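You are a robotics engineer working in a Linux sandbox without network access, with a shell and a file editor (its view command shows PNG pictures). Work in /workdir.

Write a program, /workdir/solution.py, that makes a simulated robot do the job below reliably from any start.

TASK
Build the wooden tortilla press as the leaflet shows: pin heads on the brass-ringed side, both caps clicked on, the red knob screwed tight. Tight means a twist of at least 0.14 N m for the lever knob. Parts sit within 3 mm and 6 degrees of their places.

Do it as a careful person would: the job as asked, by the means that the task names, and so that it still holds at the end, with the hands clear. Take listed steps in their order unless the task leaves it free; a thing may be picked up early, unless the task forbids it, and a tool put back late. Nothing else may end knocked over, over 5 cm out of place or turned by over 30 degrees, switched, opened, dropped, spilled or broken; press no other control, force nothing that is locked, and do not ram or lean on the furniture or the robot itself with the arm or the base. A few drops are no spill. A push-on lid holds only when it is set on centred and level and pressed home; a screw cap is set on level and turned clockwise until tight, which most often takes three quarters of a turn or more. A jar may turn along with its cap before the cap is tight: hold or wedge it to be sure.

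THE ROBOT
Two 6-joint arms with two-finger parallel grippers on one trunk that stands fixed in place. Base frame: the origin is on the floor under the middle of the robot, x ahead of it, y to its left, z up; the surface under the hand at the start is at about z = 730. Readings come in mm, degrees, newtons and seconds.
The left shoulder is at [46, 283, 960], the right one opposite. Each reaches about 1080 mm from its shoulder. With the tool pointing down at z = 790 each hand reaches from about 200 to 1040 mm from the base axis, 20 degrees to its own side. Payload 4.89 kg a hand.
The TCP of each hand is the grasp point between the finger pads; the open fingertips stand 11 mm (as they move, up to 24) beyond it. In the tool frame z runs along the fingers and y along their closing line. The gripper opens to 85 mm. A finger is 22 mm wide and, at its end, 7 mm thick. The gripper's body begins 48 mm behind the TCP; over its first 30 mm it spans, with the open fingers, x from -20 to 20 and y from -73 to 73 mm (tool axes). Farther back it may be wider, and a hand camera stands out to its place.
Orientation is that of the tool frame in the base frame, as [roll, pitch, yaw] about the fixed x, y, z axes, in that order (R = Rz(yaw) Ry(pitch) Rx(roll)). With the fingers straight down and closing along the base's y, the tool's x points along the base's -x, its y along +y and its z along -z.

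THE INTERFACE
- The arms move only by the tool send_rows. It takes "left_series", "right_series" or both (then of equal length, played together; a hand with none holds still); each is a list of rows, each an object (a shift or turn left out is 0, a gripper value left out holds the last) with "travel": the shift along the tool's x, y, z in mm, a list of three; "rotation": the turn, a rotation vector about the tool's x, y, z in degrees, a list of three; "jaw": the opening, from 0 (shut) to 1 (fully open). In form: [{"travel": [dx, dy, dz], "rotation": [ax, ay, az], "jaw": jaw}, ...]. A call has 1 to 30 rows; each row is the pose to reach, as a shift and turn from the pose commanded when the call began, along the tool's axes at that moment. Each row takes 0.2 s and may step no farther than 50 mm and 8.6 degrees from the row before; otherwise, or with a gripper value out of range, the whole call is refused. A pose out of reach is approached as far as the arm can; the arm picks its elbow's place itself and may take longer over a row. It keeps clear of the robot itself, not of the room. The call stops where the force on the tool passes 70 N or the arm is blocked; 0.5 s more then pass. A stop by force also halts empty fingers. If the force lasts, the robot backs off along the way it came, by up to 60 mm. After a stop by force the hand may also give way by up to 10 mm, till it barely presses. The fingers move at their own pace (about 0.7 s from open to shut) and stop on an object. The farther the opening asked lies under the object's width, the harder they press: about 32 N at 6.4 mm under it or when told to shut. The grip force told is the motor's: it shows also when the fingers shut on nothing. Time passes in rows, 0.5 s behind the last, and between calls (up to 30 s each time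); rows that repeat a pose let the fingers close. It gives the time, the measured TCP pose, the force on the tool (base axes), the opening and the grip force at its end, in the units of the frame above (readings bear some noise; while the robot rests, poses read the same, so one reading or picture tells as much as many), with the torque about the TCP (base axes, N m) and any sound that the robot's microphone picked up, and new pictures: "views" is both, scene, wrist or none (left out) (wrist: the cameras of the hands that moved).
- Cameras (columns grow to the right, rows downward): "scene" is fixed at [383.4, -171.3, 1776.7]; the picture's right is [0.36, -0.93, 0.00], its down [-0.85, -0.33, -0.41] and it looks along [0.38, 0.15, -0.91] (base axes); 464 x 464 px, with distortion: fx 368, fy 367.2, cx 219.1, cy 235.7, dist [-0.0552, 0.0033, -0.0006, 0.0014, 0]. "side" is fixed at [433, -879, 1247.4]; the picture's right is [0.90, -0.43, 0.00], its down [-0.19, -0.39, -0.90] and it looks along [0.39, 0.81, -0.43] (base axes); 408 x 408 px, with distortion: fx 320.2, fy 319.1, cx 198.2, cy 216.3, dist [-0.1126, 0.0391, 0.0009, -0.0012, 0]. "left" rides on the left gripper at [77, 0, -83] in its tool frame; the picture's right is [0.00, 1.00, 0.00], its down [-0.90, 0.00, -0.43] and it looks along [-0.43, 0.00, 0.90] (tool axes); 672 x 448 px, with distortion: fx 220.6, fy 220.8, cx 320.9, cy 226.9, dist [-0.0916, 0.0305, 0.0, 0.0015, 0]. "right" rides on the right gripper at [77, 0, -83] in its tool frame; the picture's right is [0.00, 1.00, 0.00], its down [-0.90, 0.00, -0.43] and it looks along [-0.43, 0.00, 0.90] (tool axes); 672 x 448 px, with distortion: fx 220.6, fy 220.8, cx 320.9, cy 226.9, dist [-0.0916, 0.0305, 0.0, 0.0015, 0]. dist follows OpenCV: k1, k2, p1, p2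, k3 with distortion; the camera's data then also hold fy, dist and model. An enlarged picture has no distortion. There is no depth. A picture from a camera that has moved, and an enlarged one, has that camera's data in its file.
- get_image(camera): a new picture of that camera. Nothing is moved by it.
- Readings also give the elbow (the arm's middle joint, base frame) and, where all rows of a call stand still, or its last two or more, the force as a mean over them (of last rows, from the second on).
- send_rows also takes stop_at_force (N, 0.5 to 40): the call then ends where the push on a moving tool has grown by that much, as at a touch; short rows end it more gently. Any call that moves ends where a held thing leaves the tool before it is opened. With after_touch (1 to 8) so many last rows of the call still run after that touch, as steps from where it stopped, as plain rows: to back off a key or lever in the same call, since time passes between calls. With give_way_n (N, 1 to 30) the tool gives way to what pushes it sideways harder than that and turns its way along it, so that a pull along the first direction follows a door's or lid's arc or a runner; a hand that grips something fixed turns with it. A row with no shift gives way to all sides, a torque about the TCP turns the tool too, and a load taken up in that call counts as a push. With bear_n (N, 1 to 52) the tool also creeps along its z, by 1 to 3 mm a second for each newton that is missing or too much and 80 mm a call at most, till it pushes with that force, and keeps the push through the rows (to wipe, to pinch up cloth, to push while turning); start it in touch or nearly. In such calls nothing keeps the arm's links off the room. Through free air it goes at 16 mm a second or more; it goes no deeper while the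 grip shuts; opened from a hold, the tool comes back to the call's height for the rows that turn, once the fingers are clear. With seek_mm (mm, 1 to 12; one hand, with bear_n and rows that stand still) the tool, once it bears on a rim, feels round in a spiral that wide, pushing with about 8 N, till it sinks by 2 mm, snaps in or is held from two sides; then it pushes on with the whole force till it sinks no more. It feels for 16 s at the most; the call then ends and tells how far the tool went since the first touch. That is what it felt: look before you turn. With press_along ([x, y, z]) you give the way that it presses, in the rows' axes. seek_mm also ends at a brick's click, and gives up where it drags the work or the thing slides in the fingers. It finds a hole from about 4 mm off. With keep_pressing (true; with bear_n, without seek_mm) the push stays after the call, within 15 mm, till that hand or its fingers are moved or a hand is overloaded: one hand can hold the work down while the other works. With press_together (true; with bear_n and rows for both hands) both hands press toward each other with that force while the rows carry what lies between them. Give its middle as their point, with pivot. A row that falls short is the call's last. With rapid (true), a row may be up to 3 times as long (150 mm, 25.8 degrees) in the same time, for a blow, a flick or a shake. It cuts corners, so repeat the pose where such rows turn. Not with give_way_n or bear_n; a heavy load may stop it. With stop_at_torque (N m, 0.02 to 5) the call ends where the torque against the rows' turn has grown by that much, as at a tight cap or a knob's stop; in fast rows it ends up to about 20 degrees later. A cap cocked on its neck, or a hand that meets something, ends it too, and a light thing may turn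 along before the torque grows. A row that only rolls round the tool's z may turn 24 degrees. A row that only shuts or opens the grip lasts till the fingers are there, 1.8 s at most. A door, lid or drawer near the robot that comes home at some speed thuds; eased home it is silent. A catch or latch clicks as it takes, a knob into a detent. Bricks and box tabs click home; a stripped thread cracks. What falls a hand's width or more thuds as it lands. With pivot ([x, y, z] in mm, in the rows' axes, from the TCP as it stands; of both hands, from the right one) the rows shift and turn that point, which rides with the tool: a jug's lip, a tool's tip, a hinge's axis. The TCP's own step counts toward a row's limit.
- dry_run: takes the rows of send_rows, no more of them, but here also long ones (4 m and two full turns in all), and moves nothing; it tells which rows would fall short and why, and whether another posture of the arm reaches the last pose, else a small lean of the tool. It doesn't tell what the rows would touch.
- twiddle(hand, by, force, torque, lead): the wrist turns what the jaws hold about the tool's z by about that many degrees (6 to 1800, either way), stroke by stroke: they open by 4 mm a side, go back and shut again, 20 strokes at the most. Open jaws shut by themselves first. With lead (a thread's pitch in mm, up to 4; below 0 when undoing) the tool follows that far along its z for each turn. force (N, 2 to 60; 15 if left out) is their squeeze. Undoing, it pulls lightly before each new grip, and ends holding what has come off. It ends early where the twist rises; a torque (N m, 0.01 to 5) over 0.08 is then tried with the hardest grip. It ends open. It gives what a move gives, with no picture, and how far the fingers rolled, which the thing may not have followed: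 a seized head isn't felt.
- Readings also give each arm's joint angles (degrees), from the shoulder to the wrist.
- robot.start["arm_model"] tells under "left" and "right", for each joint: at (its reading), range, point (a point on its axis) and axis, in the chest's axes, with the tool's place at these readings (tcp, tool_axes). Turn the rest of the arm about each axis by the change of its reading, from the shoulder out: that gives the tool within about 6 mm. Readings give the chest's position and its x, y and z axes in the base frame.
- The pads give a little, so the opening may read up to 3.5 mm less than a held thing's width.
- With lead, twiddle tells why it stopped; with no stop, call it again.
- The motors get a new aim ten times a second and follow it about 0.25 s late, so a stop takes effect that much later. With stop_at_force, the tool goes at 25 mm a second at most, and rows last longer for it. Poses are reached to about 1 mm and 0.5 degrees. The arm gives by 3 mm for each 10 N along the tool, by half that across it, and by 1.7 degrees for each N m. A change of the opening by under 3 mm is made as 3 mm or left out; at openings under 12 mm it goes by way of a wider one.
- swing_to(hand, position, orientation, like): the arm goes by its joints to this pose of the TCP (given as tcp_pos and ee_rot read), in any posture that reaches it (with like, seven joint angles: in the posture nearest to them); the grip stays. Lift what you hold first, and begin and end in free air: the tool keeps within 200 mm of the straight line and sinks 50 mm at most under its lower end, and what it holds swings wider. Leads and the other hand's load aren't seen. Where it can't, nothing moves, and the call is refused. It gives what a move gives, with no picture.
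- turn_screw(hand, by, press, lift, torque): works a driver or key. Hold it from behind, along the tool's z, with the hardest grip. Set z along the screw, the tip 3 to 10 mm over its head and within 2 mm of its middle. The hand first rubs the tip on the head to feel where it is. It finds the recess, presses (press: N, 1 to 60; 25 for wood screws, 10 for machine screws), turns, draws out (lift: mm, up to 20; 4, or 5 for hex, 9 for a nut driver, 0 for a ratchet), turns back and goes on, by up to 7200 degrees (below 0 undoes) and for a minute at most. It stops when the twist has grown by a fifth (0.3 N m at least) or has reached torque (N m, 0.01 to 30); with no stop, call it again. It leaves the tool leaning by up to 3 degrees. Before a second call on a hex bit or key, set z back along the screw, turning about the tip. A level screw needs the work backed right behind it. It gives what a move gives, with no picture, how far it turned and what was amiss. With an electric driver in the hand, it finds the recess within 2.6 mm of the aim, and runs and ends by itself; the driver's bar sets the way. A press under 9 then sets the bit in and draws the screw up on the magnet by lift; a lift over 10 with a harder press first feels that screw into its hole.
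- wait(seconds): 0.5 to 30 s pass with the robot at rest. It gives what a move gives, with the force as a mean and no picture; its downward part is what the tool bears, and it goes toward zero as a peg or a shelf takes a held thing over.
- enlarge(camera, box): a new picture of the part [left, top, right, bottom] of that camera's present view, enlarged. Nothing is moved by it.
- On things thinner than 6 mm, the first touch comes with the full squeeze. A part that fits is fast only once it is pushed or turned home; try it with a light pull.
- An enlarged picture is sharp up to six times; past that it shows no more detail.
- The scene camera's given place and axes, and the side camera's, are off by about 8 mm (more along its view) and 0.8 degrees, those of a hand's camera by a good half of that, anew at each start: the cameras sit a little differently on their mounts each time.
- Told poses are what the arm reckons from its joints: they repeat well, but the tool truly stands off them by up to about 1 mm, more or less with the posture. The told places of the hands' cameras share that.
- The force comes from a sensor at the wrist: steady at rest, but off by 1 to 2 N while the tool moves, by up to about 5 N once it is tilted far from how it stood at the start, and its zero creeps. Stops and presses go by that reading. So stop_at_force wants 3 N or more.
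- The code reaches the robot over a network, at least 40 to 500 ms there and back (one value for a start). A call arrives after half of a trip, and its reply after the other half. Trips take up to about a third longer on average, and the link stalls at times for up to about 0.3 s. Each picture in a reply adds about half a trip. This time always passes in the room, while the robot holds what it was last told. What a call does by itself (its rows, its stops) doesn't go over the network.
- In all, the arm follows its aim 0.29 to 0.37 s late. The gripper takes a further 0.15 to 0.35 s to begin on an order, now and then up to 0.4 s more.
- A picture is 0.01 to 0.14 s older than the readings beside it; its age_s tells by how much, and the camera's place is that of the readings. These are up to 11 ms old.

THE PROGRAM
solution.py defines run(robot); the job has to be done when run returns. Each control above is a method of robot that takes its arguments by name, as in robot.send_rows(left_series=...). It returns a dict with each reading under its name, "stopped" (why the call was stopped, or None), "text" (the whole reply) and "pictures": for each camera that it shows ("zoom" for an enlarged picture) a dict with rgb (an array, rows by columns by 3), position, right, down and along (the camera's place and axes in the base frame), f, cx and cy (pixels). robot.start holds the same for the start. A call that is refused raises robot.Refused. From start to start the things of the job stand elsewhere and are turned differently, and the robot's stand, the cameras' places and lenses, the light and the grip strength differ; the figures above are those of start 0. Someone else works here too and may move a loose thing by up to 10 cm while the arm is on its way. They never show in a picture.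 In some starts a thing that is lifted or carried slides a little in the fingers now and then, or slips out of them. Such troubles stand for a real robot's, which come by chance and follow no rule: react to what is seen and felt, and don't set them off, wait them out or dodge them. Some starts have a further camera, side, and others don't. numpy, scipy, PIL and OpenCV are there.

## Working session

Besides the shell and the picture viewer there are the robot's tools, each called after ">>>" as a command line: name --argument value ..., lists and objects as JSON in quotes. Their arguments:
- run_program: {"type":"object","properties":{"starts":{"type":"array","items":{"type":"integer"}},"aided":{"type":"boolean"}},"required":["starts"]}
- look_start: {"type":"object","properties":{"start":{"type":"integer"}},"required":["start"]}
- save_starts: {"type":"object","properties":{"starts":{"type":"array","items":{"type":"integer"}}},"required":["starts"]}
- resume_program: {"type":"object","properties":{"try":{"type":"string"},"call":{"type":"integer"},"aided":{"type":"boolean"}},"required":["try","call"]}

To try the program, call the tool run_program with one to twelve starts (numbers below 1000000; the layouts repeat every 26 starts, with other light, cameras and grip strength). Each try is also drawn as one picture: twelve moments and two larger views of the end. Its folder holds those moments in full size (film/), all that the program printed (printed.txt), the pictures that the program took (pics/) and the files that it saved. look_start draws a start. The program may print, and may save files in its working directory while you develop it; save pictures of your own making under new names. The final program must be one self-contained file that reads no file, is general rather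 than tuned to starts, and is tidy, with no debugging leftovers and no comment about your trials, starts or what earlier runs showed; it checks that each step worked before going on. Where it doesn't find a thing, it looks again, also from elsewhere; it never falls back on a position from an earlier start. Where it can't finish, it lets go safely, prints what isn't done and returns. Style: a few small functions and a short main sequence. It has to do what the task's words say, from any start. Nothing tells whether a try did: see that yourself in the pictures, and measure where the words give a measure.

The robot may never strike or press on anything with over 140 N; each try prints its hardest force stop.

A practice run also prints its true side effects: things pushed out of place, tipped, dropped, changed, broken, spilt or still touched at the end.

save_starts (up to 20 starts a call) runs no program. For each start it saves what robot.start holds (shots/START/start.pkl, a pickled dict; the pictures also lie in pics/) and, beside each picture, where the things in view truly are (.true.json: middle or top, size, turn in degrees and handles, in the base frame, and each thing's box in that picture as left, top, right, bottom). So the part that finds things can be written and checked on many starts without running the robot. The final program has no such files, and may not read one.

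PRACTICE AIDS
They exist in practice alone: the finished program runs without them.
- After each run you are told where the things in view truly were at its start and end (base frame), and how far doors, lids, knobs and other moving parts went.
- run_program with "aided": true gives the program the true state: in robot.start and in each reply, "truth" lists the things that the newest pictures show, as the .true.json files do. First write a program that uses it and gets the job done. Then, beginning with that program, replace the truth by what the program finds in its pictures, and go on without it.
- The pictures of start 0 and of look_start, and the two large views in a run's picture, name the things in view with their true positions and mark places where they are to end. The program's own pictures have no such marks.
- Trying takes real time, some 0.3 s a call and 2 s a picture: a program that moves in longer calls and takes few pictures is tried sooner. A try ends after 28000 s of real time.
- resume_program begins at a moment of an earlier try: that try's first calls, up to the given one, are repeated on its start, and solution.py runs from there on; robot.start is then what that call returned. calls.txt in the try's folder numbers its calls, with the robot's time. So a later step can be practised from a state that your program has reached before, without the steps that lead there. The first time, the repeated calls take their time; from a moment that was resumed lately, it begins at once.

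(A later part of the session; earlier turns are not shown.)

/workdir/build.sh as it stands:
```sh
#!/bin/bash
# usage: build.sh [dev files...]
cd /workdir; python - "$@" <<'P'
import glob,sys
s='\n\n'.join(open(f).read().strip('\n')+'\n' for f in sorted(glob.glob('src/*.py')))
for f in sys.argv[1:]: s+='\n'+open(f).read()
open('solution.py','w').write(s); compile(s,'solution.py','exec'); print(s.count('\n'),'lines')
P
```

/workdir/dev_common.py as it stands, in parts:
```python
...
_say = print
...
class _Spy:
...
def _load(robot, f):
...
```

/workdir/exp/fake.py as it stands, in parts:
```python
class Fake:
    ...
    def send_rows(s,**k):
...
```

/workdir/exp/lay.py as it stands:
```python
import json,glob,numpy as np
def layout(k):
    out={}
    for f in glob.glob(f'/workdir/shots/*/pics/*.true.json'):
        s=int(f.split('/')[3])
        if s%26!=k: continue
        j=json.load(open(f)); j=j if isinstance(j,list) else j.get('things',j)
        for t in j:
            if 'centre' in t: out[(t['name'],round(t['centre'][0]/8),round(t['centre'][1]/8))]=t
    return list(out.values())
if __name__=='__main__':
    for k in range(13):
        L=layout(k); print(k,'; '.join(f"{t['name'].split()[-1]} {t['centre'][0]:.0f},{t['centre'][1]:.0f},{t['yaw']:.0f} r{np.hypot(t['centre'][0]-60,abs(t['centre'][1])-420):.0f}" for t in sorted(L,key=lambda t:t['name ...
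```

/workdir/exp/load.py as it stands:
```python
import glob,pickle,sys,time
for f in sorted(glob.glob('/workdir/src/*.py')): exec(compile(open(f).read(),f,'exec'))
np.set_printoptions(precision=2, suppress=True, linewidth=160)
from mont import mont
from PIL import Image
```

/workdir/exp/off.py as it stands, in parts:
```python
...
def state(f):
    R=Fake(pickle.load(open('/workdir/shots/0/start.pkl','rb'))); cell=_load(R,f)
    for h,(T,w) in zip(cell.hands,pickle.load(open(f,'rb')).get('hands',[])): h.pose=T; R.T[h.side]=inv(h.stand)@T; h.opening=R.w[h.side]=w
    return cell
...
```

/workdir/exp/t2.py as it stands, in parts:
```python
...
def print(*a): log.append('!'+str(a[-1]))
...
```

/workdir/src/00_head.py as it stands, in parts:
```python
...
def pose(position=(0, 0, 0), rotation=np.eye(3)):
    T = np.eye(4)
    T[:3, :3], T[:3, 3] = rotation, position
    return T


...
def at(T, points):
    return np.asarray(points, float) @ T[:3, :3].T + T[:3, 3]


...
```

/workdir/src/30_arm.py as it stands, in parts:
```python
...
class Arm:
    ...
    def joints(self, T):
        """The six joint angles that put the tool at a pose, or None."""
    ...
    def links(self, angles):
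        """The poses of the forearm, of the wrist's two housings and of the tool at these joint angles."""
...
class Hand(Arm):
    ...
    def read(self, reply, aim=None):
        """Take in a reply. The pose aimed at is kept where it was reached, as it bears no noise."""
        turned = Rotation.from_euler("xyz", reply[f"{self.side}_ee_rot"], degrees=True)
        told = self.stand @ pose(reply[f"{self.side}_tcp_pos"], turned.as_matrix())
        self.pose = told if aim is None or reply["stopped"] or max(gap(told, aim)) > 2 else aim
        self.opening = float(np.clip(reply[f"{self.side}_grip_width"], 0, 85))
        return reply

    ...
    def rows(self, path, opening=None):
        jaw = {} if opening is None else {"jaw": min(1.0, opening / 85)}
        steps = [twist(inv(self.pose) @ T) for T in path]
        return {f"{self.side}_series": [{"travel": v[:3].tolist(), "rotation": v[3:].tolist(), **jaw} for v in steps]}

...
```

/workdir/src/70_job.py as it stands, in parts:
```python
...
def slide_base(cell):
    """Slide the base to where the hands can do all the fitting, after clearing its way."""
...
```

```bash
cd /workdir; cat dev_common.py exp/m3.py exp/m5.py exp/n12.py exp/n13.py exp/n10.py exp/n9.py exp/ed.py lg.sh fuzz.sh
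```

```text
# ================================================================ development hooks
import time as _time, sys as _sys
np.set_printoptions(precision=2, suppress=True, linewidth=200)
_LOG = dict(n=0, call=0, truth=[])
_say = print
def print(*a, **k):
    with open('log.txt', 'a') as f: _say(*a, **k, file=f)
    if a and isinstance(a[0], str) and a[0] in ('Setback:', 'Not done:'): _say(f"#{_LOG['call']}", *[str(x)[:110] for x in a[1:]])
_adjust = adjust
def _name(b): return getattr(b, 'name', 'body')
def _overlay(view, items, name):
    im = np.ascontiguousarray(view.picture['rgb'][..., ::-1]).copy()
    for b, others, colour in items:
        eye = at(inv(b.pose), view.camera[:3, 3])
        scale = view.picture['f'] / max(np.linalg.norm(b.shape.centre - eye), .8 * b.shape.radius)
        p, _, _, l = b.shape.outline(eye, 5 / scale)
        seen = view.shows(at(b.pose, l), [b, *others])
        for u, v in view.pixels(at(b.pose, p[seen])).round().astype(int): im[v, u] = colour; im[v, u + 1] = colour
    cv2.imwrite(name, im)
def adjust(sights, mover, frame, tolerances):
    before = mover.pose
    s = _adjust(sights, mover, frame, tolerances)
    if mover is not sights[0][0].mount and _LOG.get('on', True):
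        v, b, o = sights[0]
        if not hasattr(v, 'tag'):
            _LOG['n'] += 1; v.tag = f"o{_LOG['n']:03d}"; v.items = {}
        for _, c, o in sights: v.items[c] = (c, o, (0, 0, 255) if isinstance(getattr(c, 'carrier', None), Hand) else (255, 255, 0))
        _overlay(v, v.items.values(), v.tag + '.png')
        print(f"   fit {v.tag} f{v.picture['f']:.0f} {_name(b)} sup {s:.2f}", twist(inv(before) @ mover.pose))
    return s
_LOG['stand'] = np.eye(4)
def _to_table(t): return dict(t, centre=at(_LOG['stand'], t['centre']).round(1).tolist(), yaw=t.get('yaw', 0) + heading(_LOG['stand'][:3, 0])) if 'centre' in t else t
_face_table = face_table
def face_table(cell):
    _face_table(cell); _LOG['stand'] = cell.hands[0].stand; _LOG['truth'] = []; print('stand', twist(inv(_LOG['stand'])))
class _Spy:
    def __init__(s, robot): s.robot = robot
    def __getattr__(s, k):
        f = getattr(s.robot, k)
        if k == 'start': return dict(f, pictures=_LOG.get('pictures') or f['pictures'])
        if k == 'Refused': return f
        def g(**kw):
            r = f(**kw); _LOG['call'] += 1; _LOG['last'] = r
            if r.get('truth'): r['truth'] = [_to_table(t) for t in r['truth']]
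            if r.get('truth') and k in ('enlarge', 'get_image'):
                new = r['truth']; _LOG['truth'] = new + [t for t in _LOG['truth'] if not any(n['name'] == t['name'] and (t['name'] not in ('hinge pin', 'pin cap') or np.linalg.norm(np.subtract(n['centre'], t['centre'])) < 10) for n in new)][:20]
            if k in ('enlarge', 'get_image', 'wait'): return r
            opts = {a: b for a, b in kw.items() if not a.endswith('_series')}
            sides = [a[:-7] for a in kw if a.endswith('_series')] or [kw.get('hand', 'left')]
            extra = [l for l in r['text'].split('\n') if not l.startswith(('left', 'right', 'chest', 'time_s', 'truth')) and 'joints allow' not in l and not l.startswith('hardest') and l.strip()]
            if 'leant' in r['text'] or 'thud' in r['text'] or 'crack' in r['text']: _say(f"#{_LOG['call']}", extra[0][:80])
            if opts or extra or r['stopped']:
                print(f" #{_LOG['call']} {k} {opts}", *[f"{d[0]} p{np.array(r[d+'_tcp_pos'])} F{np.array(r[d+'_force'])} T{np.array(r[d+'_torque'])} w{r[d+'_grip_width']}" for d in sides], ' / '.join(extra).replace('the force on the tool changed by as much as was asked; the commanded pose now lies on the row\'s line, as far along as the tool got','touch')[:400])
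            return r
        return g
def _trace(name):
    f = globals()[name]
    def g(*a, **k):
        print(f">> #{_LOG['call']} {name}", *[_name(x) if isinstance(x, (Body, Part)) else x.side if isinstance(x, Hand) else f"[{x.hand.side} cost {x.cost:.1f} grip {x.grip.cost:.1f} to {x.goal[:3,3]}]" if isinstance(x, Plan) else '' for x in a])
        return f(*a, **k)
    globals()[name] = g
def truth_pose(t):
    k = {'press base': BASE, 'press lid': LID, 'pressure block': BLOCK, 'press lever': LEVER, 'hinge pin': PIN, 'lever knob': KNOB, 'pin cap': CAP}.get(t['name'])
    if k is None: return None, None
    T = flat(*t['centre'][:2], t['yaw'] + 90 * (k is PIN)) @ k.rests[0]
    return k, shifted(T, (t['centre'] - at(T, k.shape.centre)) * (1, 1, 0))

import pickle as _pickle
def _save(cell, tag):
    ref = lambda c: None if c is None else ('h', c.side) if isinstance(c, Hand) else ('p', c.name)
    _pickle.dump(dict(parts=[(ref(p.carrier), p.offset) for p in cell.parts], lost=[p.lost for p in cell.parts], mounts=[h.mount.pose for h in cell.hands], hands=[(h.pose,h.opening) for h in cell.hands], call=_LOG['call'], n=_LOG['n'], stand=cell.hands[0].stand,
        table=(cell.edge, cell.top, cell.clutter), pictures={k: dict(v, rgb=None) for k, v in cell.robot.start['pictures'].items()}), open(f'state{_LOG["call"]}.pkl', 'wb'))
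    print(f'== checkpoint {tag} call {_LOG["call"]}')
def _load(robot, f):
    d = _pickle.load(open(f, 'rb')); _LOG.update(pictures=d['pictures'], call=d['call'], n=d['n'])
    cell = Cell(robot); cell.edge, cell.top, cell.clutter = d['table']
    for h, m in zip(cell.hands, d['mounts']): h.mount.pose = m; _LOG['stand'] = h.stand = d['stand']; h.read(robot.start)
    for p, (c, o) in zip(cell.parts, d['parts']):
        p.carrier = None if c is None else next(x for x in cell.hands if x.side == c[1]) if c[0] == 'h' else next(x for x in cell.parts if x.name == c[1])
        p.offset = o
        if c and c[0] == 'h': p.carrier.part = p
    for p, n in zip(cell.parts, d.get('lost', [n > 1 for n in d.get('doubts', [])])): p.lost = n and p.carrier is None
    return cell
def _truth(*names):
    r = _LOG['last']
    print('   truth:', *[f"{t['name']} {t.get('centre')} y{t.get('yaw')};" for t in r.get('truth', []) if any(n in t['name'] for n in names)])
for _n in ('take','shift','aim','slide_base','search','drag','let_go','back_pin','set_down','true_up'): _trace(_n)
_survey=survey
def survey(cell):
    _LOG['on']=False
    try:
        if cell.top is not None: _save(cell,'survey')
        return _survey(cell)
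    finally:
        _LOG['on']=True
        print('   found:',*[f"{p.name} {'-' if p.pose is None else _off(p)};" for p in cell.parts if p.carrier is None])
def _step(f):
    def g(cell,part):
        _save(cell,f.__name__+' '+part.name); f(cell,part)
    return g
for _k in STEPS: STEPS[_k]=_step(STEPS[_k])
tighten=_step(tighten)
def _true(p):
    T=[t for t in _LOG['truth'] if truth_pose(t)[0] is p.kind]
    c=at(p.pose,p.shape.centre)
    return min(T,key=lambda t:np.linalg.norm(c-t['centre'])) if T else None
def _off(p):
    t=_true(p)
    return '?' if t is None else f"{(t['centre']-at(p.pose,p.shape.centre)).round(1)} t{t['tilt']}"
_fit_held=fit_held
def fit_held(cell,view,hand):
    a=_off(hand.part); s=_fit_held(cell,view,hand); print('   held',hand.part.name,'true-believed',a,'->',_off(hand.part),'base',_off(cell.base)); return s
_measure=measure
def measure(cell,hand,part):
    try:
        return _measure(cell,hand,part)
    finally: _LOG['on']=True; print('   measured',part.name,'true-believed',_off(part),f'/{np.degrees(np.arccos(part.pose[2,2].clip(-1,1))):.0f}',*(['off seat',twist(inv(part.home)@part.pose)] if part.carrier else []))
_examine=examine
def examine(cell,part,views):
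    s,T=_examine(cell,part,views); P=part.pose; part.pose=T
    print(f'   examined {part.name} {len(views)} views sup {s:.2f} at',at(T,part.shape.centre).round(0),f'tilt {np.degrees(np.arccos(T[2,2].clip(-1,1))):.0f} off',_off(part))
    if views:
        _LOG['n']+=1; _overlay(views[0],[sight(cell,views[0],part)[1:]+((255,255,0),)],f"o{_LOG['n']:03d}.png"); print(f"     o{_LOG['n']:03d}")
    part.pose=P; return s,T
_inspect=inspect
def inspect(cell):
    print(f">> #{_LOG['call']} inspect"); _inspect(cell)
    for p in load(cell,cell.base)[1:]:
        if p.big:
            t,b=_true(p),_true(cell.base)
            rel=(at(inv(flat(*b['centre'][:2],b['yaw'])),t['centre'])-at(p.seat,p.shape.centre))[:2] if t and b else '?'
            print('   lies',p.name,twist(inv(p.home)@p.pose)[[0,1,5]],'true',rel)
_travel=travel
def travel(cell,hand,goal,opening=None):
    try: _travel(cell,hand,goal,opening)
    except Trouble as e:
        if 'no clear' in str(e): _save(cell,'noway'); print('   noway',hand.side,goal.round(3).tolist(),opening)
        raise
_run=run
def _verdict(robot):
    things=robot.get_image(camera='scene').get('truth',[])+_LOG['truth']
    b=next((t for t in things if t['name']=='press base'),None)
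    if not b: return
    parts=kit(); base=parts[0]; base.pose=flat(*b['centre'][:2],b['yaw']); out=[]
    for p in parts[1:]:
        c=at(p.home,p.shape.centre); T=[t for t in things if truth_pose(t)[0] is p.kind]
        T=[t for t in T if np.linalg.norm(c-t['centre'])<20][:1]
        out.append(f"{p.name.split()[-1]} "+(','.join(f'{v:.0f}' for v in (T[0]['centre']-c)@base.pose[:3,:3]).replace('-0','0') if T else 'OFF'))
    _say('end:','; '.join(out))
def run(robot):
    try: _run(_Spy(robot))
    finally:
        _say('calls',_LOG['call'],'t',_LOG['last'].get('time_s')); _verdict(robot)
def run(robot):
    robot=_Spy(robot); cell=_load(robot,'/workdir/runs/022_start7/state40.pkl')
    base,lid,pin,cap,block,lever,pin2,cap2,knob=cell.parts
    hand,seat=fetch(cell,lid)
    for e in (0,2,-2,3,-3):
        goal=aim(cell,hand,seat)@pose((e,0,0)); hand.bring(goal@pose((0,0,lid.run)))
        met=hand.follow([goal @ T @ inv(lid.offset) for T in way_in(lid, -9)], stop_at_force=14)
        s=(inv(goal)@lid.pose)[2,3]; b=base.pose
        hand.bring(goal@pose((0,0,lid.run)),8); hand.bring(base.pose@seat@pose((0,0,lid.run)))
        try: aim(cell,hand,seat)
        except Trouble as t:
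            _say(e,t,s); set_down(cell,hand,hand.plan.source); inspect(cell); hand,seat=fetch(cell,lid); continue
        _say(e,met,round(s,1),'base moved',twist(inv(b)@base.pose)[[0,1,5]],'turned in grip',gap(inv(lid.offset),hand.plan.grip.pose))
__name__='x'; exec(open('/workdir/exp/n9.py').read())
run=sys.argv[1]
cell,maps=load_maps(run)
for part in sorted(cell.parts,key=lambda part: list(LOOKS).index(part.kind)):
    if part.kind in(PIN,CAP):
        for score,T in candidates(cell,part,maps):
            part.pose=T
            shown = sorted(((in_sight(cell, view, part), view) for view, _ in maps), key=first, reverse=True)
            fits = [fit(cell, [view], part, T, 4, 3) for amount, view in shown[:2] if amount]
            print('  cand',round(score,2),at(T,part.shape.centre).round(),[round(float(s),2) for s,_ in fits])
        part.pose=None
    locate(cell,part,maps); print(part.name, None if part.pose is None else at(part.pose,part.shape.centre).round())
ims=[np.hstack([v.picture['rgb'][...,::-1],(np.dstack([m[...,STEEL],m[...,GREEN]*.3+m[...,DEEP_GREEN]*.4,m[...,BLACK]])*255).astype(np.uint8)]) for v,m in maps[:2]]
cv2.imwrite('v/m.png',np.vstack(ims))
exec(open('/workdir/exp/off.py').read())
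cell=state('/workdir/runs/036_start21/state70.pkl')
h=cell.hands[0]; f=h.follow
def follow(path,opening=None,**k):
    for T in path[::3]+path[-1:]: print(T[:3,3].round(),h.joints(T).round())
    print('--'); f(path,opening,**k)
h.follow=follow
def measure(*a): raise SystemExit
slide_base(cell)
__name__='x'; exec(open('/workdir/exp/n9.py').read())
import inspect as _i
src=open('src/45_find.py').read(); a=src.index('def candidates'); exec(src[a:src.index('def chart_table')].replace('for _ in range(3)','for _ in range(7)'))
out=[]
for run,s in list(surveys())[int(sys.argv[1])::2]:
    cell,maps=load_maps(run); set_truth(cell,s)
    truth={p:p.pose for p in cell.parts}
    if any(T is None for T in truth.values()): print(run,'no truth'); continue
    line_=[]; chart_clutter(cell,maps); draw(cell,f'v/cl_{run}.png'); line_.append(f'{cell.edge} {GRID[0,cell.top.any(0),1][[0,-1]]}')
    for kind in (PIN,):
        order=list(LOOKS)
        for p in cell.parts: p.pose=truth[p] if order.index(p.kind)<order.index(kind) else None
        part=next(p for p in cell.parts if p.kind is kind); rows=[]
        for rank,(score,T) in enumerate(candidates(cell,part,maps)):
            part.pose=T
            shown = sorted(((in_sight(cell, view, part), view) for view, _ in maps), key=first, reverse=True)
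            fits = [fit(cell, [view], part, T, 4, 3) for amount, view in shown[:2] if amount] or [(0,None)]
            c=at(T,part.shape.centre); real=any(np.linalg.norm(c-at(truth[p],p.shape.centre))<25 for p in cell.parts if p.kind is kind)
            rows.append((real,rank,score,np.mean([f[0] for f in fits]),c))
            out.append((run,order.index(kind),*rows[-1]))
        ph=max((r for r in rows if not r[0]),key=lambda r:r[2]+r[3])
        line_.append(' '.join(f'#{r[1]} {r[2]:.2f}+{r[3]:.2f}' for r in [r for r in rows if r[0]][:1+(kind is not KNOB)])+f' ph {ph[2]:.2f}+{ph[3]:.2f}@{ph[4][:2].round()}')
    print(run,' | '.join(line_),flush=True)
pickle.dump(out,open(f'v/cand{sys.argv[1]}.pkl','wb'))
exec(open('/workdir/exp/replay.py').read())
from lay import layout
import re
def surveys():
    seen=set()
    for d in sorted(glob.glob('runs/*_start*'),reverse=True):
        run=d.split('/')[1]; s=int(re.search(r'start(\d+)',run).group(1)); Z_=zooms(run)
        if s in seen or len(Z_)<8 or s==21: continue
        J=[json.load(open(f[:-4]+'.json')) for f in Z_[:8]]
        if all(abs(j['along'][0]-0.58)<.1 and j['position'][2]>1090 for j in J[4:]): seen.add(s); yield run,s
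def load_maps(run):
    global zooms
    z=zooms; zooms=lambda r:z(r)[:8]
    cell,P=blank(run); zooms=z
    maps=[]
    for pic,h in zip(P[4:8],(0,0,1,1)):
        v=mkview(pic,cell.hands[h].mount,85,cell.hands[h].stand); maps.append((v,colours(v)))
    chart_table(cell,maps); return cell,maps
def set_truth(cell,s):
    for t in layout(s%26):
        kd,T=truth_pose(_to_table(t))
        p=next((p for p in cell.parts if p.kind is kd and p.pose is None),None)
        if p and not any(q.kind is kd and q.pose is not None and gap(q.pose,T)[0]<15 for q in cell.parts): p.pose=T
if __name__=='__main__':
  print([r for r,s in surveys()])
def sub(f,*pairs):
    s=open(f).read()
    for a,b in zip(pairs[::2],pairs[1::2]):
        assert s.count(a)==1,(f,a,s.count(a)); s=s.replace(a,b)
    open(f,'w').write(s)
def cut(f,a,b,new):
    s=open(f).read(); i=s.index(a); j=s.index(b,i) if b else len(s); open(f,'w').write(s[:i]+new+s[j:])
#!/bin/bash
# lg.sh run from to : log lines between two call numbers
python - "$@" <<'Q'
import sys,re
on=False; a,b=int(sys.argv[2]),int(sys.argv[3]); n=0
for l in open(f'/workdir/runs/{sys.argv[1]}/log.txt'):
    m=re.search(r'#(\d+)|call (\d+)',l)
    if m: n=int(m.group(1) or m.group(2))
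    if a<=n<=b and 'found:' not in l or 'found:' in l and a<=n<=b and len(sys.argv)>4:
        l=re.sub(r' +',' ',l.strip()); l=re.sub(r' T\[.*?\]','',l); l=l.replace('send_rows ','').replace("'stop_at_force': ",'').replace('true-believed','err').replace('stopped in row','row').replace('[ ','[').replace(' ]',']')
        l=re.sub(r'\((left|right) hand\)','',l); l=re.sub(r'(-?\d+\.\d)\d',r'\1',l)
        print(l[:230 if 'found' not in l else 400])
Q
#!/bin/bash
export OMP_NUM_THREADS=1 OPENBLAS_NUM_THREADS=1
(python exp/t2.py $1 $(seq 0 2 25) > v/f1.txt 2>&1 & python exp/t2.py $1 $(seq 1 2 25) > v/f2.txt 2>&1; wait); cat v/f1.txt v/f2.txt | sort -n | tail -${2:-30}
```

```bash
cd /workdir; export OMP_NUM_THREADS=1 OPENBLAS_NUM_THREADS=1; ./build.sh; cat exp/replay.py exp/off.py | head -80; python exp/n12.py 036_start21; python exp/n13.py 2>&1 | tail -40; ./lg.sh 036_start21 55 80 x
```

```text
1657 lines
exec(open('/workdir/exp/off.py').read()); adjust=_adjust
def blank(run):
    "a cell with the mounts calibrated from a run's first pictures"
    cell=Cell(Fake(pickle.load(open('/workdir/shots/0/start.pkl','rb')))); P=[picture(f) for f in zooms(run)]
    pics={n:picture(f'/workdir/runs/{run}/pics/000_{n}.png') for n in ('scene','left','right')}
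    cell.robot.get_image=lambda camera:dict(pictures=pics); _face_table(cell); _LOG['stand']=cell.hands[0].stand
    for k,hand in enumerate(cell.hands):
        sights=[]
        for pic,o in zip(P[2*k:2*k+2],(30,85)):
            view=mkview(pic,hand.mount,o,hand.stand); pads,solids=Shape([pad(s,o) for s in (-1,1)]),view.gripper.shape.solids
            sights.append((view,Body(pads,view.tool),[Body(Shape(solids[2:4]+solids[5:]),view.tool)]))
        adjust(sights,hand.mount,CAMERA,(5,5,6,.4,.4,.4))
    return cell,P
exec(open('/workdir/exp/load.py').read()); exec(open('/workdir/dev_common.py').read()); exec(open('/workdir/exp/fake.py').read())
print=_say
def state(f):
    R=Fake(pickle.load(open('/workdir/shots/0/start.pkl','rb'))); cell=_load(R,f)
    for h,(T,w) in zip(cell.hands,pickle.load(open(f,'rb')).get('hands',[])): h.pose=T; R.T[h.side]=inv(h.stand)@T; h.opening=R.w[h.side]=w
    return cell
def draw(cell,name,extra=()):
    im=np.full((600,1100,3),255,np.uint8); px=lambda p:np.c_[550-p[:,1],540-p[:,0]].astype(np.int32)
    cv2.line(im,(0,int(540-cell.edge)),(1100,int(540-cell.edge)),(0,150,0))
    for (u,v),z in zip(px(cell.clutter),cell.clutter[:,2]): cv2.circle(im,(int(u),int(v)),1,(0,0,255) if z>790 else (255,150,0))
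    for c,bs in (((0,0,0),[(b.shape,b.pose) for b in cell.bodies()]),((255,0,255),extra)):
        for sh,T in bs:
            for s in sh.solids: cv2.polylines(im,[cv2.convexHull(px(at(T,s.corners)))],True,c)
    cv2.imwrite(name,im)
import json,types
def mkview(pic,mount,opening,stand): return View(pic,types.SimpleNamespace(mount=mount,opening=opening,stand=stand))
def zooms(run): return sorted(glob.glob(f'/workdir/runs/{run}/pics/*zoom.png'))
def picture(f):
    j=json.load(open(f[:-4]+'.json')); j['rgb']=np.array(Image.open(f).convert('RGB')); return j
def find_zoom(run,tag):
    o=cv2.imread(f'/workdir/runs/{run}/{tag}.png')[::8,::8].astype(int)
    return min(zooms(run),key=lambda f:abs(cv2.imread(f)[::8,::8]-o).mean())
def view_of(run,tag,side,opening):
    d=pickle.load(open(glob.glob(f'/workdir/runs/{run}/state*.pkl')[0],'rb'))
    return mkview(picture(find_zoom(run,tag)),Body(None,d['mounts'][side=='right']),opening,d['stand'])
def state_before(run,call): return state(max((f for f in glob.glob(f'/workdir/runs/{run}/state*.pkl') if int(f.split('state')[-1][:-4])<=call),key=lambda f:int(f.split('state')[-1][:-4])))
def rectify(view,T,xs,ys,z,s=6):
    g=np.stack(np.meshgrid(np.arange(*ys,1/s),np.arange(*xs,1/s)),2); P=np.c_[g[...,1].ravel(),g[...,0].ravel(),np.full(g.size//2,z)]
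    im=sample(view.picture['rgb'],view.pixels(at(T,P)).reshape(g.shape))[...,::-1].copy()
    for y in range(int(np.ceil(ys[0]/10))*10,ys[1],10): u=int((y-ys[0])*s); cv2.line(im,(u,0),(u,8),(0,0,255)); cv2.putText(im,str(y),(u-12,20),0,.4,(0,0,255))
    return im
base [165. -25. 789.]
lid [264. 268. 758.]
lever [ 245. -372.  749.]
block [  80. -184.  737.]
knob [ 192. -166.  745.]
  cand 0.99 [  28. -280.  738.] [0.83, 0.96]
  cand 0.51 [  0. -75. 738.] [0.59, 0.89]
  cand 0.43 [ 52. 222. 738.] [0.25, 0.32]
lid cap [  27. -282.  738.]
  cand 0.51 [  0. -75. 738.] [0.59, 0.89]
  cand 0.43 [ 52. 222. 738.] [0.25, 0.32]
  cand 0.43 [ 52. 170. 738.] [0.65, 0.5]
lever cap None
  cand 0.91 [ 42. 140. 737.] [0.83, 0.98]
  cand 0.88 [ 50. 260. 737.] [0.79, 0.86]
  cand 0.67 [ 40. 292. 737.] [0.34, 0.36]
lid pin [ 40. 141. 737.]
  cand 0.88 [ 50. 260. 737.] [0.79, 0.86]
  cand 0.67 [ 40. 292. 737.] [0.34, 0.36]
  cand 0.65 [418. 182. 737.] [0.24, 0.33]
lever pin [ 49. 258. 737.]
[-487.  400. 1033.] [-11. -14. 118.  89.   0. -37.]
[-448.  405. 1044.] [-15.  -9. 114.  87.   3. -43.]
[-407.  405. 1051.] [-18.  -4. 109.  86.   5. -49.]
[-365.  401. 1057.] [-22.   1. 104.  84.   7. -55.]
[-321.  391. 1059.] [-26.   6.  99.  82.   9. -61.]
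[-278.  376. 1060.] [-29.  11.  94.  80.  11. -68.]
[-235.  355. 1057.] [-33.  16.  89.  78.  13. -74.]
[-194.  330. 1052.] [-36.  21.  84.  76.  16. -80.]
[-155.  299. 1045.] [-40.  26.  80.  74.  18. -86.]
[-119.  262. 1036.] [-44.  30.  75.  73.  20. -92.]
[ -87.  222. 1024.] [-47.  35.  70.  71.  22. -99.]
[ -60.  177. 1010.] [ -51.   40.   65.   69.   24. -105.]
[-38. 129. 994.] [ -54.   45.   60.   67.   26. -111.]
[-21.  78. 976.] [ -58.   50.   55.   65.   28. -117.]
[-11.  25. 956.] [ -62.   55.   51.   63.   31. -123.]
[ -7. -29. 935.] [ -65.   60.   46.   61.   33. -129.]
[ -9. -84. 913.] [ -69.   65.   41.   60.   35. -136.]
[ -9. -84. 829.] [ -69.   71.   42.   60.   35. -136.]
[ -9. -84. 802.] [ -69.   73.   42.   60.   35. -136.]
--
>> #63 slide_base
>> #63 shift lever cap
>> #63 take [left cost 5.2 grip 0.0 to [115. 200. 730.]] lever cap
Setback: the left hand was held up on its way
>> #66 let_go
== checkpoint survey call 70
found: base [-0.6 -0.3 0.9] t0; lid [2.4 0.3 0.6] t0; lid pin [2. 0.3 0.] t94; lid cap [-0.3 -0.2 -0.5] t0; block [-0.4 0.8 -0.1] t0; lever [-0.1 -0.6 -0.3] t0; lever pin [1.8 -0.7 0.] t94; lever cap [1.5 1.1 -0.5] t0; knob [1.2 1.7 -0.3] t0;
```

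```bash
cd /workdir; sed -n 60,70p runs/036_start21/calls.txt | cut -c1-600; cat exp/m5.py; ls runs/036_start21 | head -30; cat exp/m3.py | head -5; wc exp/m3.py
```

```text
60 134.1 s enlarge
61 137.1 s send_rows
62 138.2 s wait
63 138.4 s enlarge
64 172.6 s send_rows
65 179.5 s send_rows
66 183.3 s send_rows
67 185.2 s send_rows
68 192.1 s send_rows
69 195.9 s send_rows
70 197.4 s send_rows
def run(robot):
    robot=_Spy(robot); cell=_load(robot,'/workdir/runs/022_start7/state40.pkl')
    base,lid,pin,cap,block,lever,pin2,cap2,knob=cell.parts
    hand,seat=fetch(cell,lid)
    for e in (0,2,-2,3,-3):
        goal=aim(cell,hand,seat)@pose((e,0,0)); hand.bring(goal@pose((0,0,lid.run)))
        met=hand.follow([goal @ T @ inv(lid.offset) for T in way_in(lid, -9)], stop_at_force=14)
        s=(inv(goal)@lid.pose)[2,3]; b=base.pose
        hand.bring(goal@pose((0,0,lid.run)),8); hand.bring(base.pose@seat@pose((0,0,lid.run)))
        try: aim(cell,hand,seat)
        except Trouble as t:
            _say(e,t,s); set_down(cell,hand,hand.plan.source); inspect(cell); hand,seat=fetch(cell,lid); continue
        _say(e,met,round(s,1),'base moved',twist(inv(b)@base.pose)[[0,1,5]],'turned in grip',gap(inv(lid.offset),hand.plan.grip.pose))
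calls.txt
film
film.png
log.txt
o001.png
o002.png
o003.png
o004.png
o005.png
o006.png
o007.png
o008.png
o009.png
o010.png
o011.png
o012.png
o013.png
o014.png
o015.png
o016.png
o017.png
o018.png
o019.png
o020.png
o021.png
o022.png
o023.png
o024.png
o025.png
o026.png
for _n in ('take','shift','aim','slide_base','search','drag','let_go','back_pin','set_down','true_up'): _trace(_n)
_survey=survey
def survey(cell):
    _LOG['on']=False
    try:
  67  233 3305 exp/m3.py
```

```bash
cd /workdir; cat > exp/m6.py <<'E'
def run(robot):
    robot=_Spy(robot); cell=_load(robot,'/workdir/runs/036_start21/state70.pkl')
    raw=robot.robot
    h=cell.hands[0]; f=h.follow
    _say([ (j['range']) for j in raw.start['arm_model']['left']['joints']] if 'arm_model' in raw.start and 'joints' in raw.start['arm_model']['left'] else str(raw.start.get('arm_model'))[:900])
    def follow(path,opening=None,**k):
        for i in range(0,len(path),30):
            p=path[i:i+30]
            try: _say('dry',raw.dry_run(**h.rows(p,opening))['text'][:500].replace('\n',' / '))
            except Exception as e: _say('dry refused',e)
            r=h.read(raw.send_rows(**h.rows(p,opening),**k),p[-1])
            _say('aim',p[-1][:3,3].round(),h.joints(p[-1]).round(),'got',h.pose[:3,3].round(),r['left_joint angles'],[l for l in r['text'].split('\n') if not l.startswith(('left','right','chest','time_s','truth'))])
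    h.follow=follow
    global measure
    def measure(*a): raise ZeroDivisionError
    try: slide_base(cell)
    except ZeroDivisionError: pass
E
./build.sh dev_common.py exp/m6.py
```

```text
1764 lines
```

>>> resume_program --try "036_start21" --call 63 --aided true

```text
start 21: the program ran to its end; ended at 184 s after 5 calls; force stops 0; side effects: none; picture: runs/037_start21/film.png
truly, at the start (base frame, mm): press base middle [571.0, -543.0, 790.0], turned -131.0 degrees; press lid middle [851.0, -408.0, 759.0], turned 143.0 degrees; pressure block middle [400.0, -596.0, 737.0], turned 157.0 degrees; press lever middle [384.0, -847.0, 749.0], turned 165.0 degrees; hinge pin middle [690.0, -263.0, 737.0], turned -16.0 degrees; hinge pin middle [602.0, -340.0, 737.0], turned -65.0 degrees; lever knob middle [493.0, -662.0, 745.0], turned -11.0 degrees; pin cap middle [416.0, -465.0, 738.0], turned 134.0 degrees; pin cap middle [292.0, -629.0, 738.0], turned -48.0 degrees; domino middle [-106.0, -931.0, 754.0], turned 172.0 degrees; tortilla press leaflet middle [610.0, -932.0, 863.0], turned -133.0 degrees
truly, at the end (base frame, mm): press base middle [571.0, -543.0, 790.0], turned -131.0 degrees; press lid middle [851.0, -408.0, 759.0], turned 143.0 degrees; pressure block middle [400.0, -596.0, 737.0], turned 157.0 degrees; press lever middle [384.0, -847.0, 749.0], turned 165.0 degrees; hinge pin middle [690.0, -263.0, 737.0], turned -16.0 degrees; hinge pin middle [602.0, -340.0, 737.0], turned -65.0 degrees; lever knob middle [493.0, -662.0, 745.0], turned -11.0 degrees; pin cap middle [416.0, -465.0, 738.0], turned 134.0 degrees; pin cap middle [292.0, -629.0, 738.0], turned -48.0 degrees; tortilla press leaflet middle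 [610.0, -932.0, 863.0], turned -133.0 degrees
{'left': {'at': [39.54, 21.02, 0.0, 80.62, 101.64, 89.99, 39.52], 'range': [[-170.0, 170.0], [-95.0, 112.0], [0.0, 0.0], [2.0, 164.0], [-66.0, 273.0], [-170.0, 170.0], [-175.0, 175.0]], 'point': [[60.0, 420.0, 0.0], [-27.8, 313.6, 0.0], [-27.8, 313.6, 0.0], [173.1, 317.6, 396.7], [469.2, 73.2, 317.6], [388.4, -24.8, 317.6], [465.5, -88.5, 217.6]], 'axis': [[0.0, 0.0, -1.0], [0.6366, 0.7712, 0.0], [0.0, 0.0, 0.0], [0.6366, 0.7712, 0.0], [-0.6366, -0.7712, 0.0], [0.7712, -0.6366, 0.0], [0.0001, 0.0001, 1.0]], 'slides': [False, False, False, False, False, False, False], 'tcp': [465.5, -88.5, 75.6], 'tool_axes': [[-1.0, 0.0002, 0.0001], [0.0002, 1.0, -0.0001], [-0.0001, -0.0001, -1.0]]}, 'right': {'at': [-88.45, 3.33, 0.0, 104.49, 107.78, 89.99, -88.41], 'range': [[-170.0, 170.0], [-95.0, 112.0], [0.0, 0.0], [2.0, 164.0], [-66.0, 273.0], [-170.0, 170.0], [-175.0, 175.0]], 'point': [[60.0, -4
dry every row is in reach
aim [ -90.  226. 1024.] [-47.  35.  70.  71.  22. -98.] got [ -90.  226. 1024.] [47.1, 34.9, 0.0, 70.6, 124.5, 112.2, -97.7] []
dry left hand would fall short: row 15, 16, 17, 18, 19, 20, 21, 22 (row 15: the arm would meet the other arm; short by 20.0 mm and 3.0 degrees; no clear posture reaches the last pose from here; it does with the tool turned by [-20.0, 5.0, -21.0] degrees about the base axes)
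aim [ -9. -84. 802.] [ -69.   73.   42.   60.   35. -136.] got [ -8. -11. 943.] [64.1, 58.2, 0.0, 47.7, 133.8, 122.3, -127.2] []
```

```bash
cd /workdir; export OMP_NUM_THREADS=1 OPENBLAS_NUM_THREADS=1; ./build.sh; cat > exp/n14.py <<'E'
exec(open('/workdir/exp/off.py').read())
cell=state('/workdir/runs/036_start21/state70.pkl')
h=cell.hands[0]; o=cell.hands[1]
print(o.shoulder,h.shoulder,o.joints(o.pose))
for a in ([-58,50,55,65,28,-117],[-62,55,51,63,31,-123],[-64,58,47.7,62,32,-127],[-69,73,42,60,35,-136]):
    L=h.links(a); print([ (np.linalg.norm((T[:3,3]-o.shoulder)[:2]).round(),T[2,3].round()) for T in L], np.linalg.norm((at(L[-1],(0,0,-242))-o.shoulder)[:2]).round())
E
python exp/n14.py; cat exp/t2.py; cat exp/fake.py
```

```text
1657 lines
[-285.7 -297.1  960. ] [-877.08  299.46  960.  ] [ 79.43 -15.01 119.56  90.    -0.   -34.68]
[(np.float64(445.0), np.float64(1132.0)), (np.float64(445.0), np.float64(1132.0)), (np.float64(311.0), np.float64(1132.0)), (np.float64(459.0), np.float64(980.0))] 322.0
[(np.float64(395.0), np.float64(1096.0)), (np.float64(395.0), np.float64(1096.0)), (np.float64(261.0), np.float64(1096.0)), (np.float64(419.0), np.float64(956.0))] 270.0
[(np.float64(369.0), np.float64(1079.0)), (np.float64(369.0), np.float64(1079.0)), (np.float64(235.0), np.float64(1079.0)), (np.float64(399.0), np.float64(945.0))] 245.0
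[(np.float64(302.0), np.float64(919.0)), (np.float64(302.0), np.float64(919.0)), (np.float64(169.0), np.float64(919.0)), (np.float64(347.0), np.float64(797.0))] 179.0
# offline planner fuzz: python exp/t2.py seed n statefile...
exec(open('/workdir/exp/off.py').read())
from lay import layout
def adjust(*a): return 1.
def flips(part,T): return [T,T]
def chart_clutter(*a): pass
def print(*a): log.append('!'+str(a[-1]))
_take=take
def take(cell,plan,part):
    R.expect=lambda d:plan.grip.width if plan.hand.side==d else 0
    log.append(f"{part.name.replace('lever ','').replace('lid ','')}:{plan.hand.side[0]}{plan.cost:.0f}")
    if part.name==victim[0]:
        victim[0]=None; P=part.pose
        for _ in range(200):
            a=rng.uniform(0,6.3); T=shifted(P,rng.uniform(50,100)*np.array([np.cos(a),np.sin(a),0]))
            if cell.holds(at(T,part.shape.corners)-(10,0,0)) and cell.clearance([(part.shape,T)],cell.bodies(part))>=8 and min(np.linalg.norm((T[:3,3]-h.shoulder)[:2]) for h in cell.hands)<980: part.pose=T; log.append(f'moved{T[:2,3].round()}'); break
        return False
    r=_take(cell,plan,part); R.expect=lambda d:0; return r
def face_table(cell):
    for h in cell.hands: _LOG['stand']=h.stand=TABLES[k][3]; h.read(R.reply())
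def survey(cell):
    if cell.top is not None: raise SystemError('resurvey')
    cell.edge,cell.top,cell.clutter=TABLES[k][:3]
    for t in layout(k):
        kd,T=truth_pose(_to_table(t))
        p=next((p for p in cell.parts if p.kind is kd and p.pose is None),None)
        if p and not any(q.kind is kd and q.pose is not None and gap(q.pose,T)[0]<15 for q in cell.parts): p.pose=T
_bs=building_site
def building_site(cell):
    T=_bs(cell); log.append(f"site{T[:2,3].round()}{gap(T,cell.base.pose)[1]:.0f}"); return T
_push=push_in
def push_in(*a): _push(*a); return True
Fake.twiddle=lambda s,**k: dict(s.reply(),text='torque asked')
TABLES=pickle.load(open('exp/tables2.pkl','rb'))
seed=int(sys.argv[1])
for k in map(int,sys.argv[2:]):
    rng=np.random.default_rng(seed*100+k); victim=[rng.choice([p.name for p in kit()[1:]]+['lid','lever']) if seed else None]
    R=Fake(pickle.load(open(f'shots/{k}/start.pkl','rb'))); log=[]; t0=time.time()
    try: run(R)
    except SystemError as e: log.append('FAIL')
    except Trouble as e: log.append('FAIL '+str(e))
    _say(k,*log,f'sim {R.t:.0f} cpu {time.time()-t0:.0f}',flush=True)
class Fake:
    class Refused(Exception): pass
    def __init__(s,start,truth=None):
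        s.start=dict(start,truth=truth); s.T={d:pose(start[d+'_tcp_pos'],Rotation.from_euler('xyz',start[d+'_ee_rot'],degrees=True).as_matrix()) for d in SIDES}
        s.w={d:85. for d in SIDES}; s.t=0; s.pics=0; s.expect=lambda d:0
    def reply(s,**k):
        r=dict(stopped=None,text='snap',**k)
        for d in SIDES:
            r[d+'_tcp_pos']=s.T[d][:3,3].tolist(); r[d+'_ee_rot']=Rotation.from_matrix(s.T[d][:3,:3]).as_euler('xyz',degrees=True).tolist(); r[d+'_grip_width']=s.w[d]; r[d+'_force']=[0,0,0]; r[d+'_torque']=[0,0,0]
        return r
    def send_rows(s,**k):
        for d in SIDES:
            rows=k.get(d+'_series')
            if not rows: continue
            assert len(rows)<=30
            T0=P=s.T[d]
            for r in rows:
                T=T0@nudge(np.r_[r['travel'],r['rotation']]); a,b=gap(P,T); assert a<=50 and b<=(8.6 if a>.01 else 24),(a,b); P=T
                q=Arm(d).joints(T); assert q is not None and abs(q[5])<175,(d,T,q)
                if 'jaw' in r: s.w[d]=r['jaw']*85 if r['jaw']>0 else s.expect(d)
            s.T[d]=T; n=len(rows)
        s.t+=n*.2+.5
        return s.reply()
    def pic(s,d):
        s.pics+=1; C=s.T[d]@CAMERA
        return dict(rgb=np.zeros((448,672,3),np.uint8),position=C[:3,3],right=C[:3,0],down=C[:3,1],along=C[:3,2],f=400,cx=336,cy=224)
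    def enlarge(s,camera,box): return s.reply(pictures={'zoom':s.pic(camera)})
    def get_image(s,camera): return s.reply(pictures={camera:s.pic(camera)})
    def twiddle(s,**k): return s.reply()
    def wait(s,**k): return s.reply()
```

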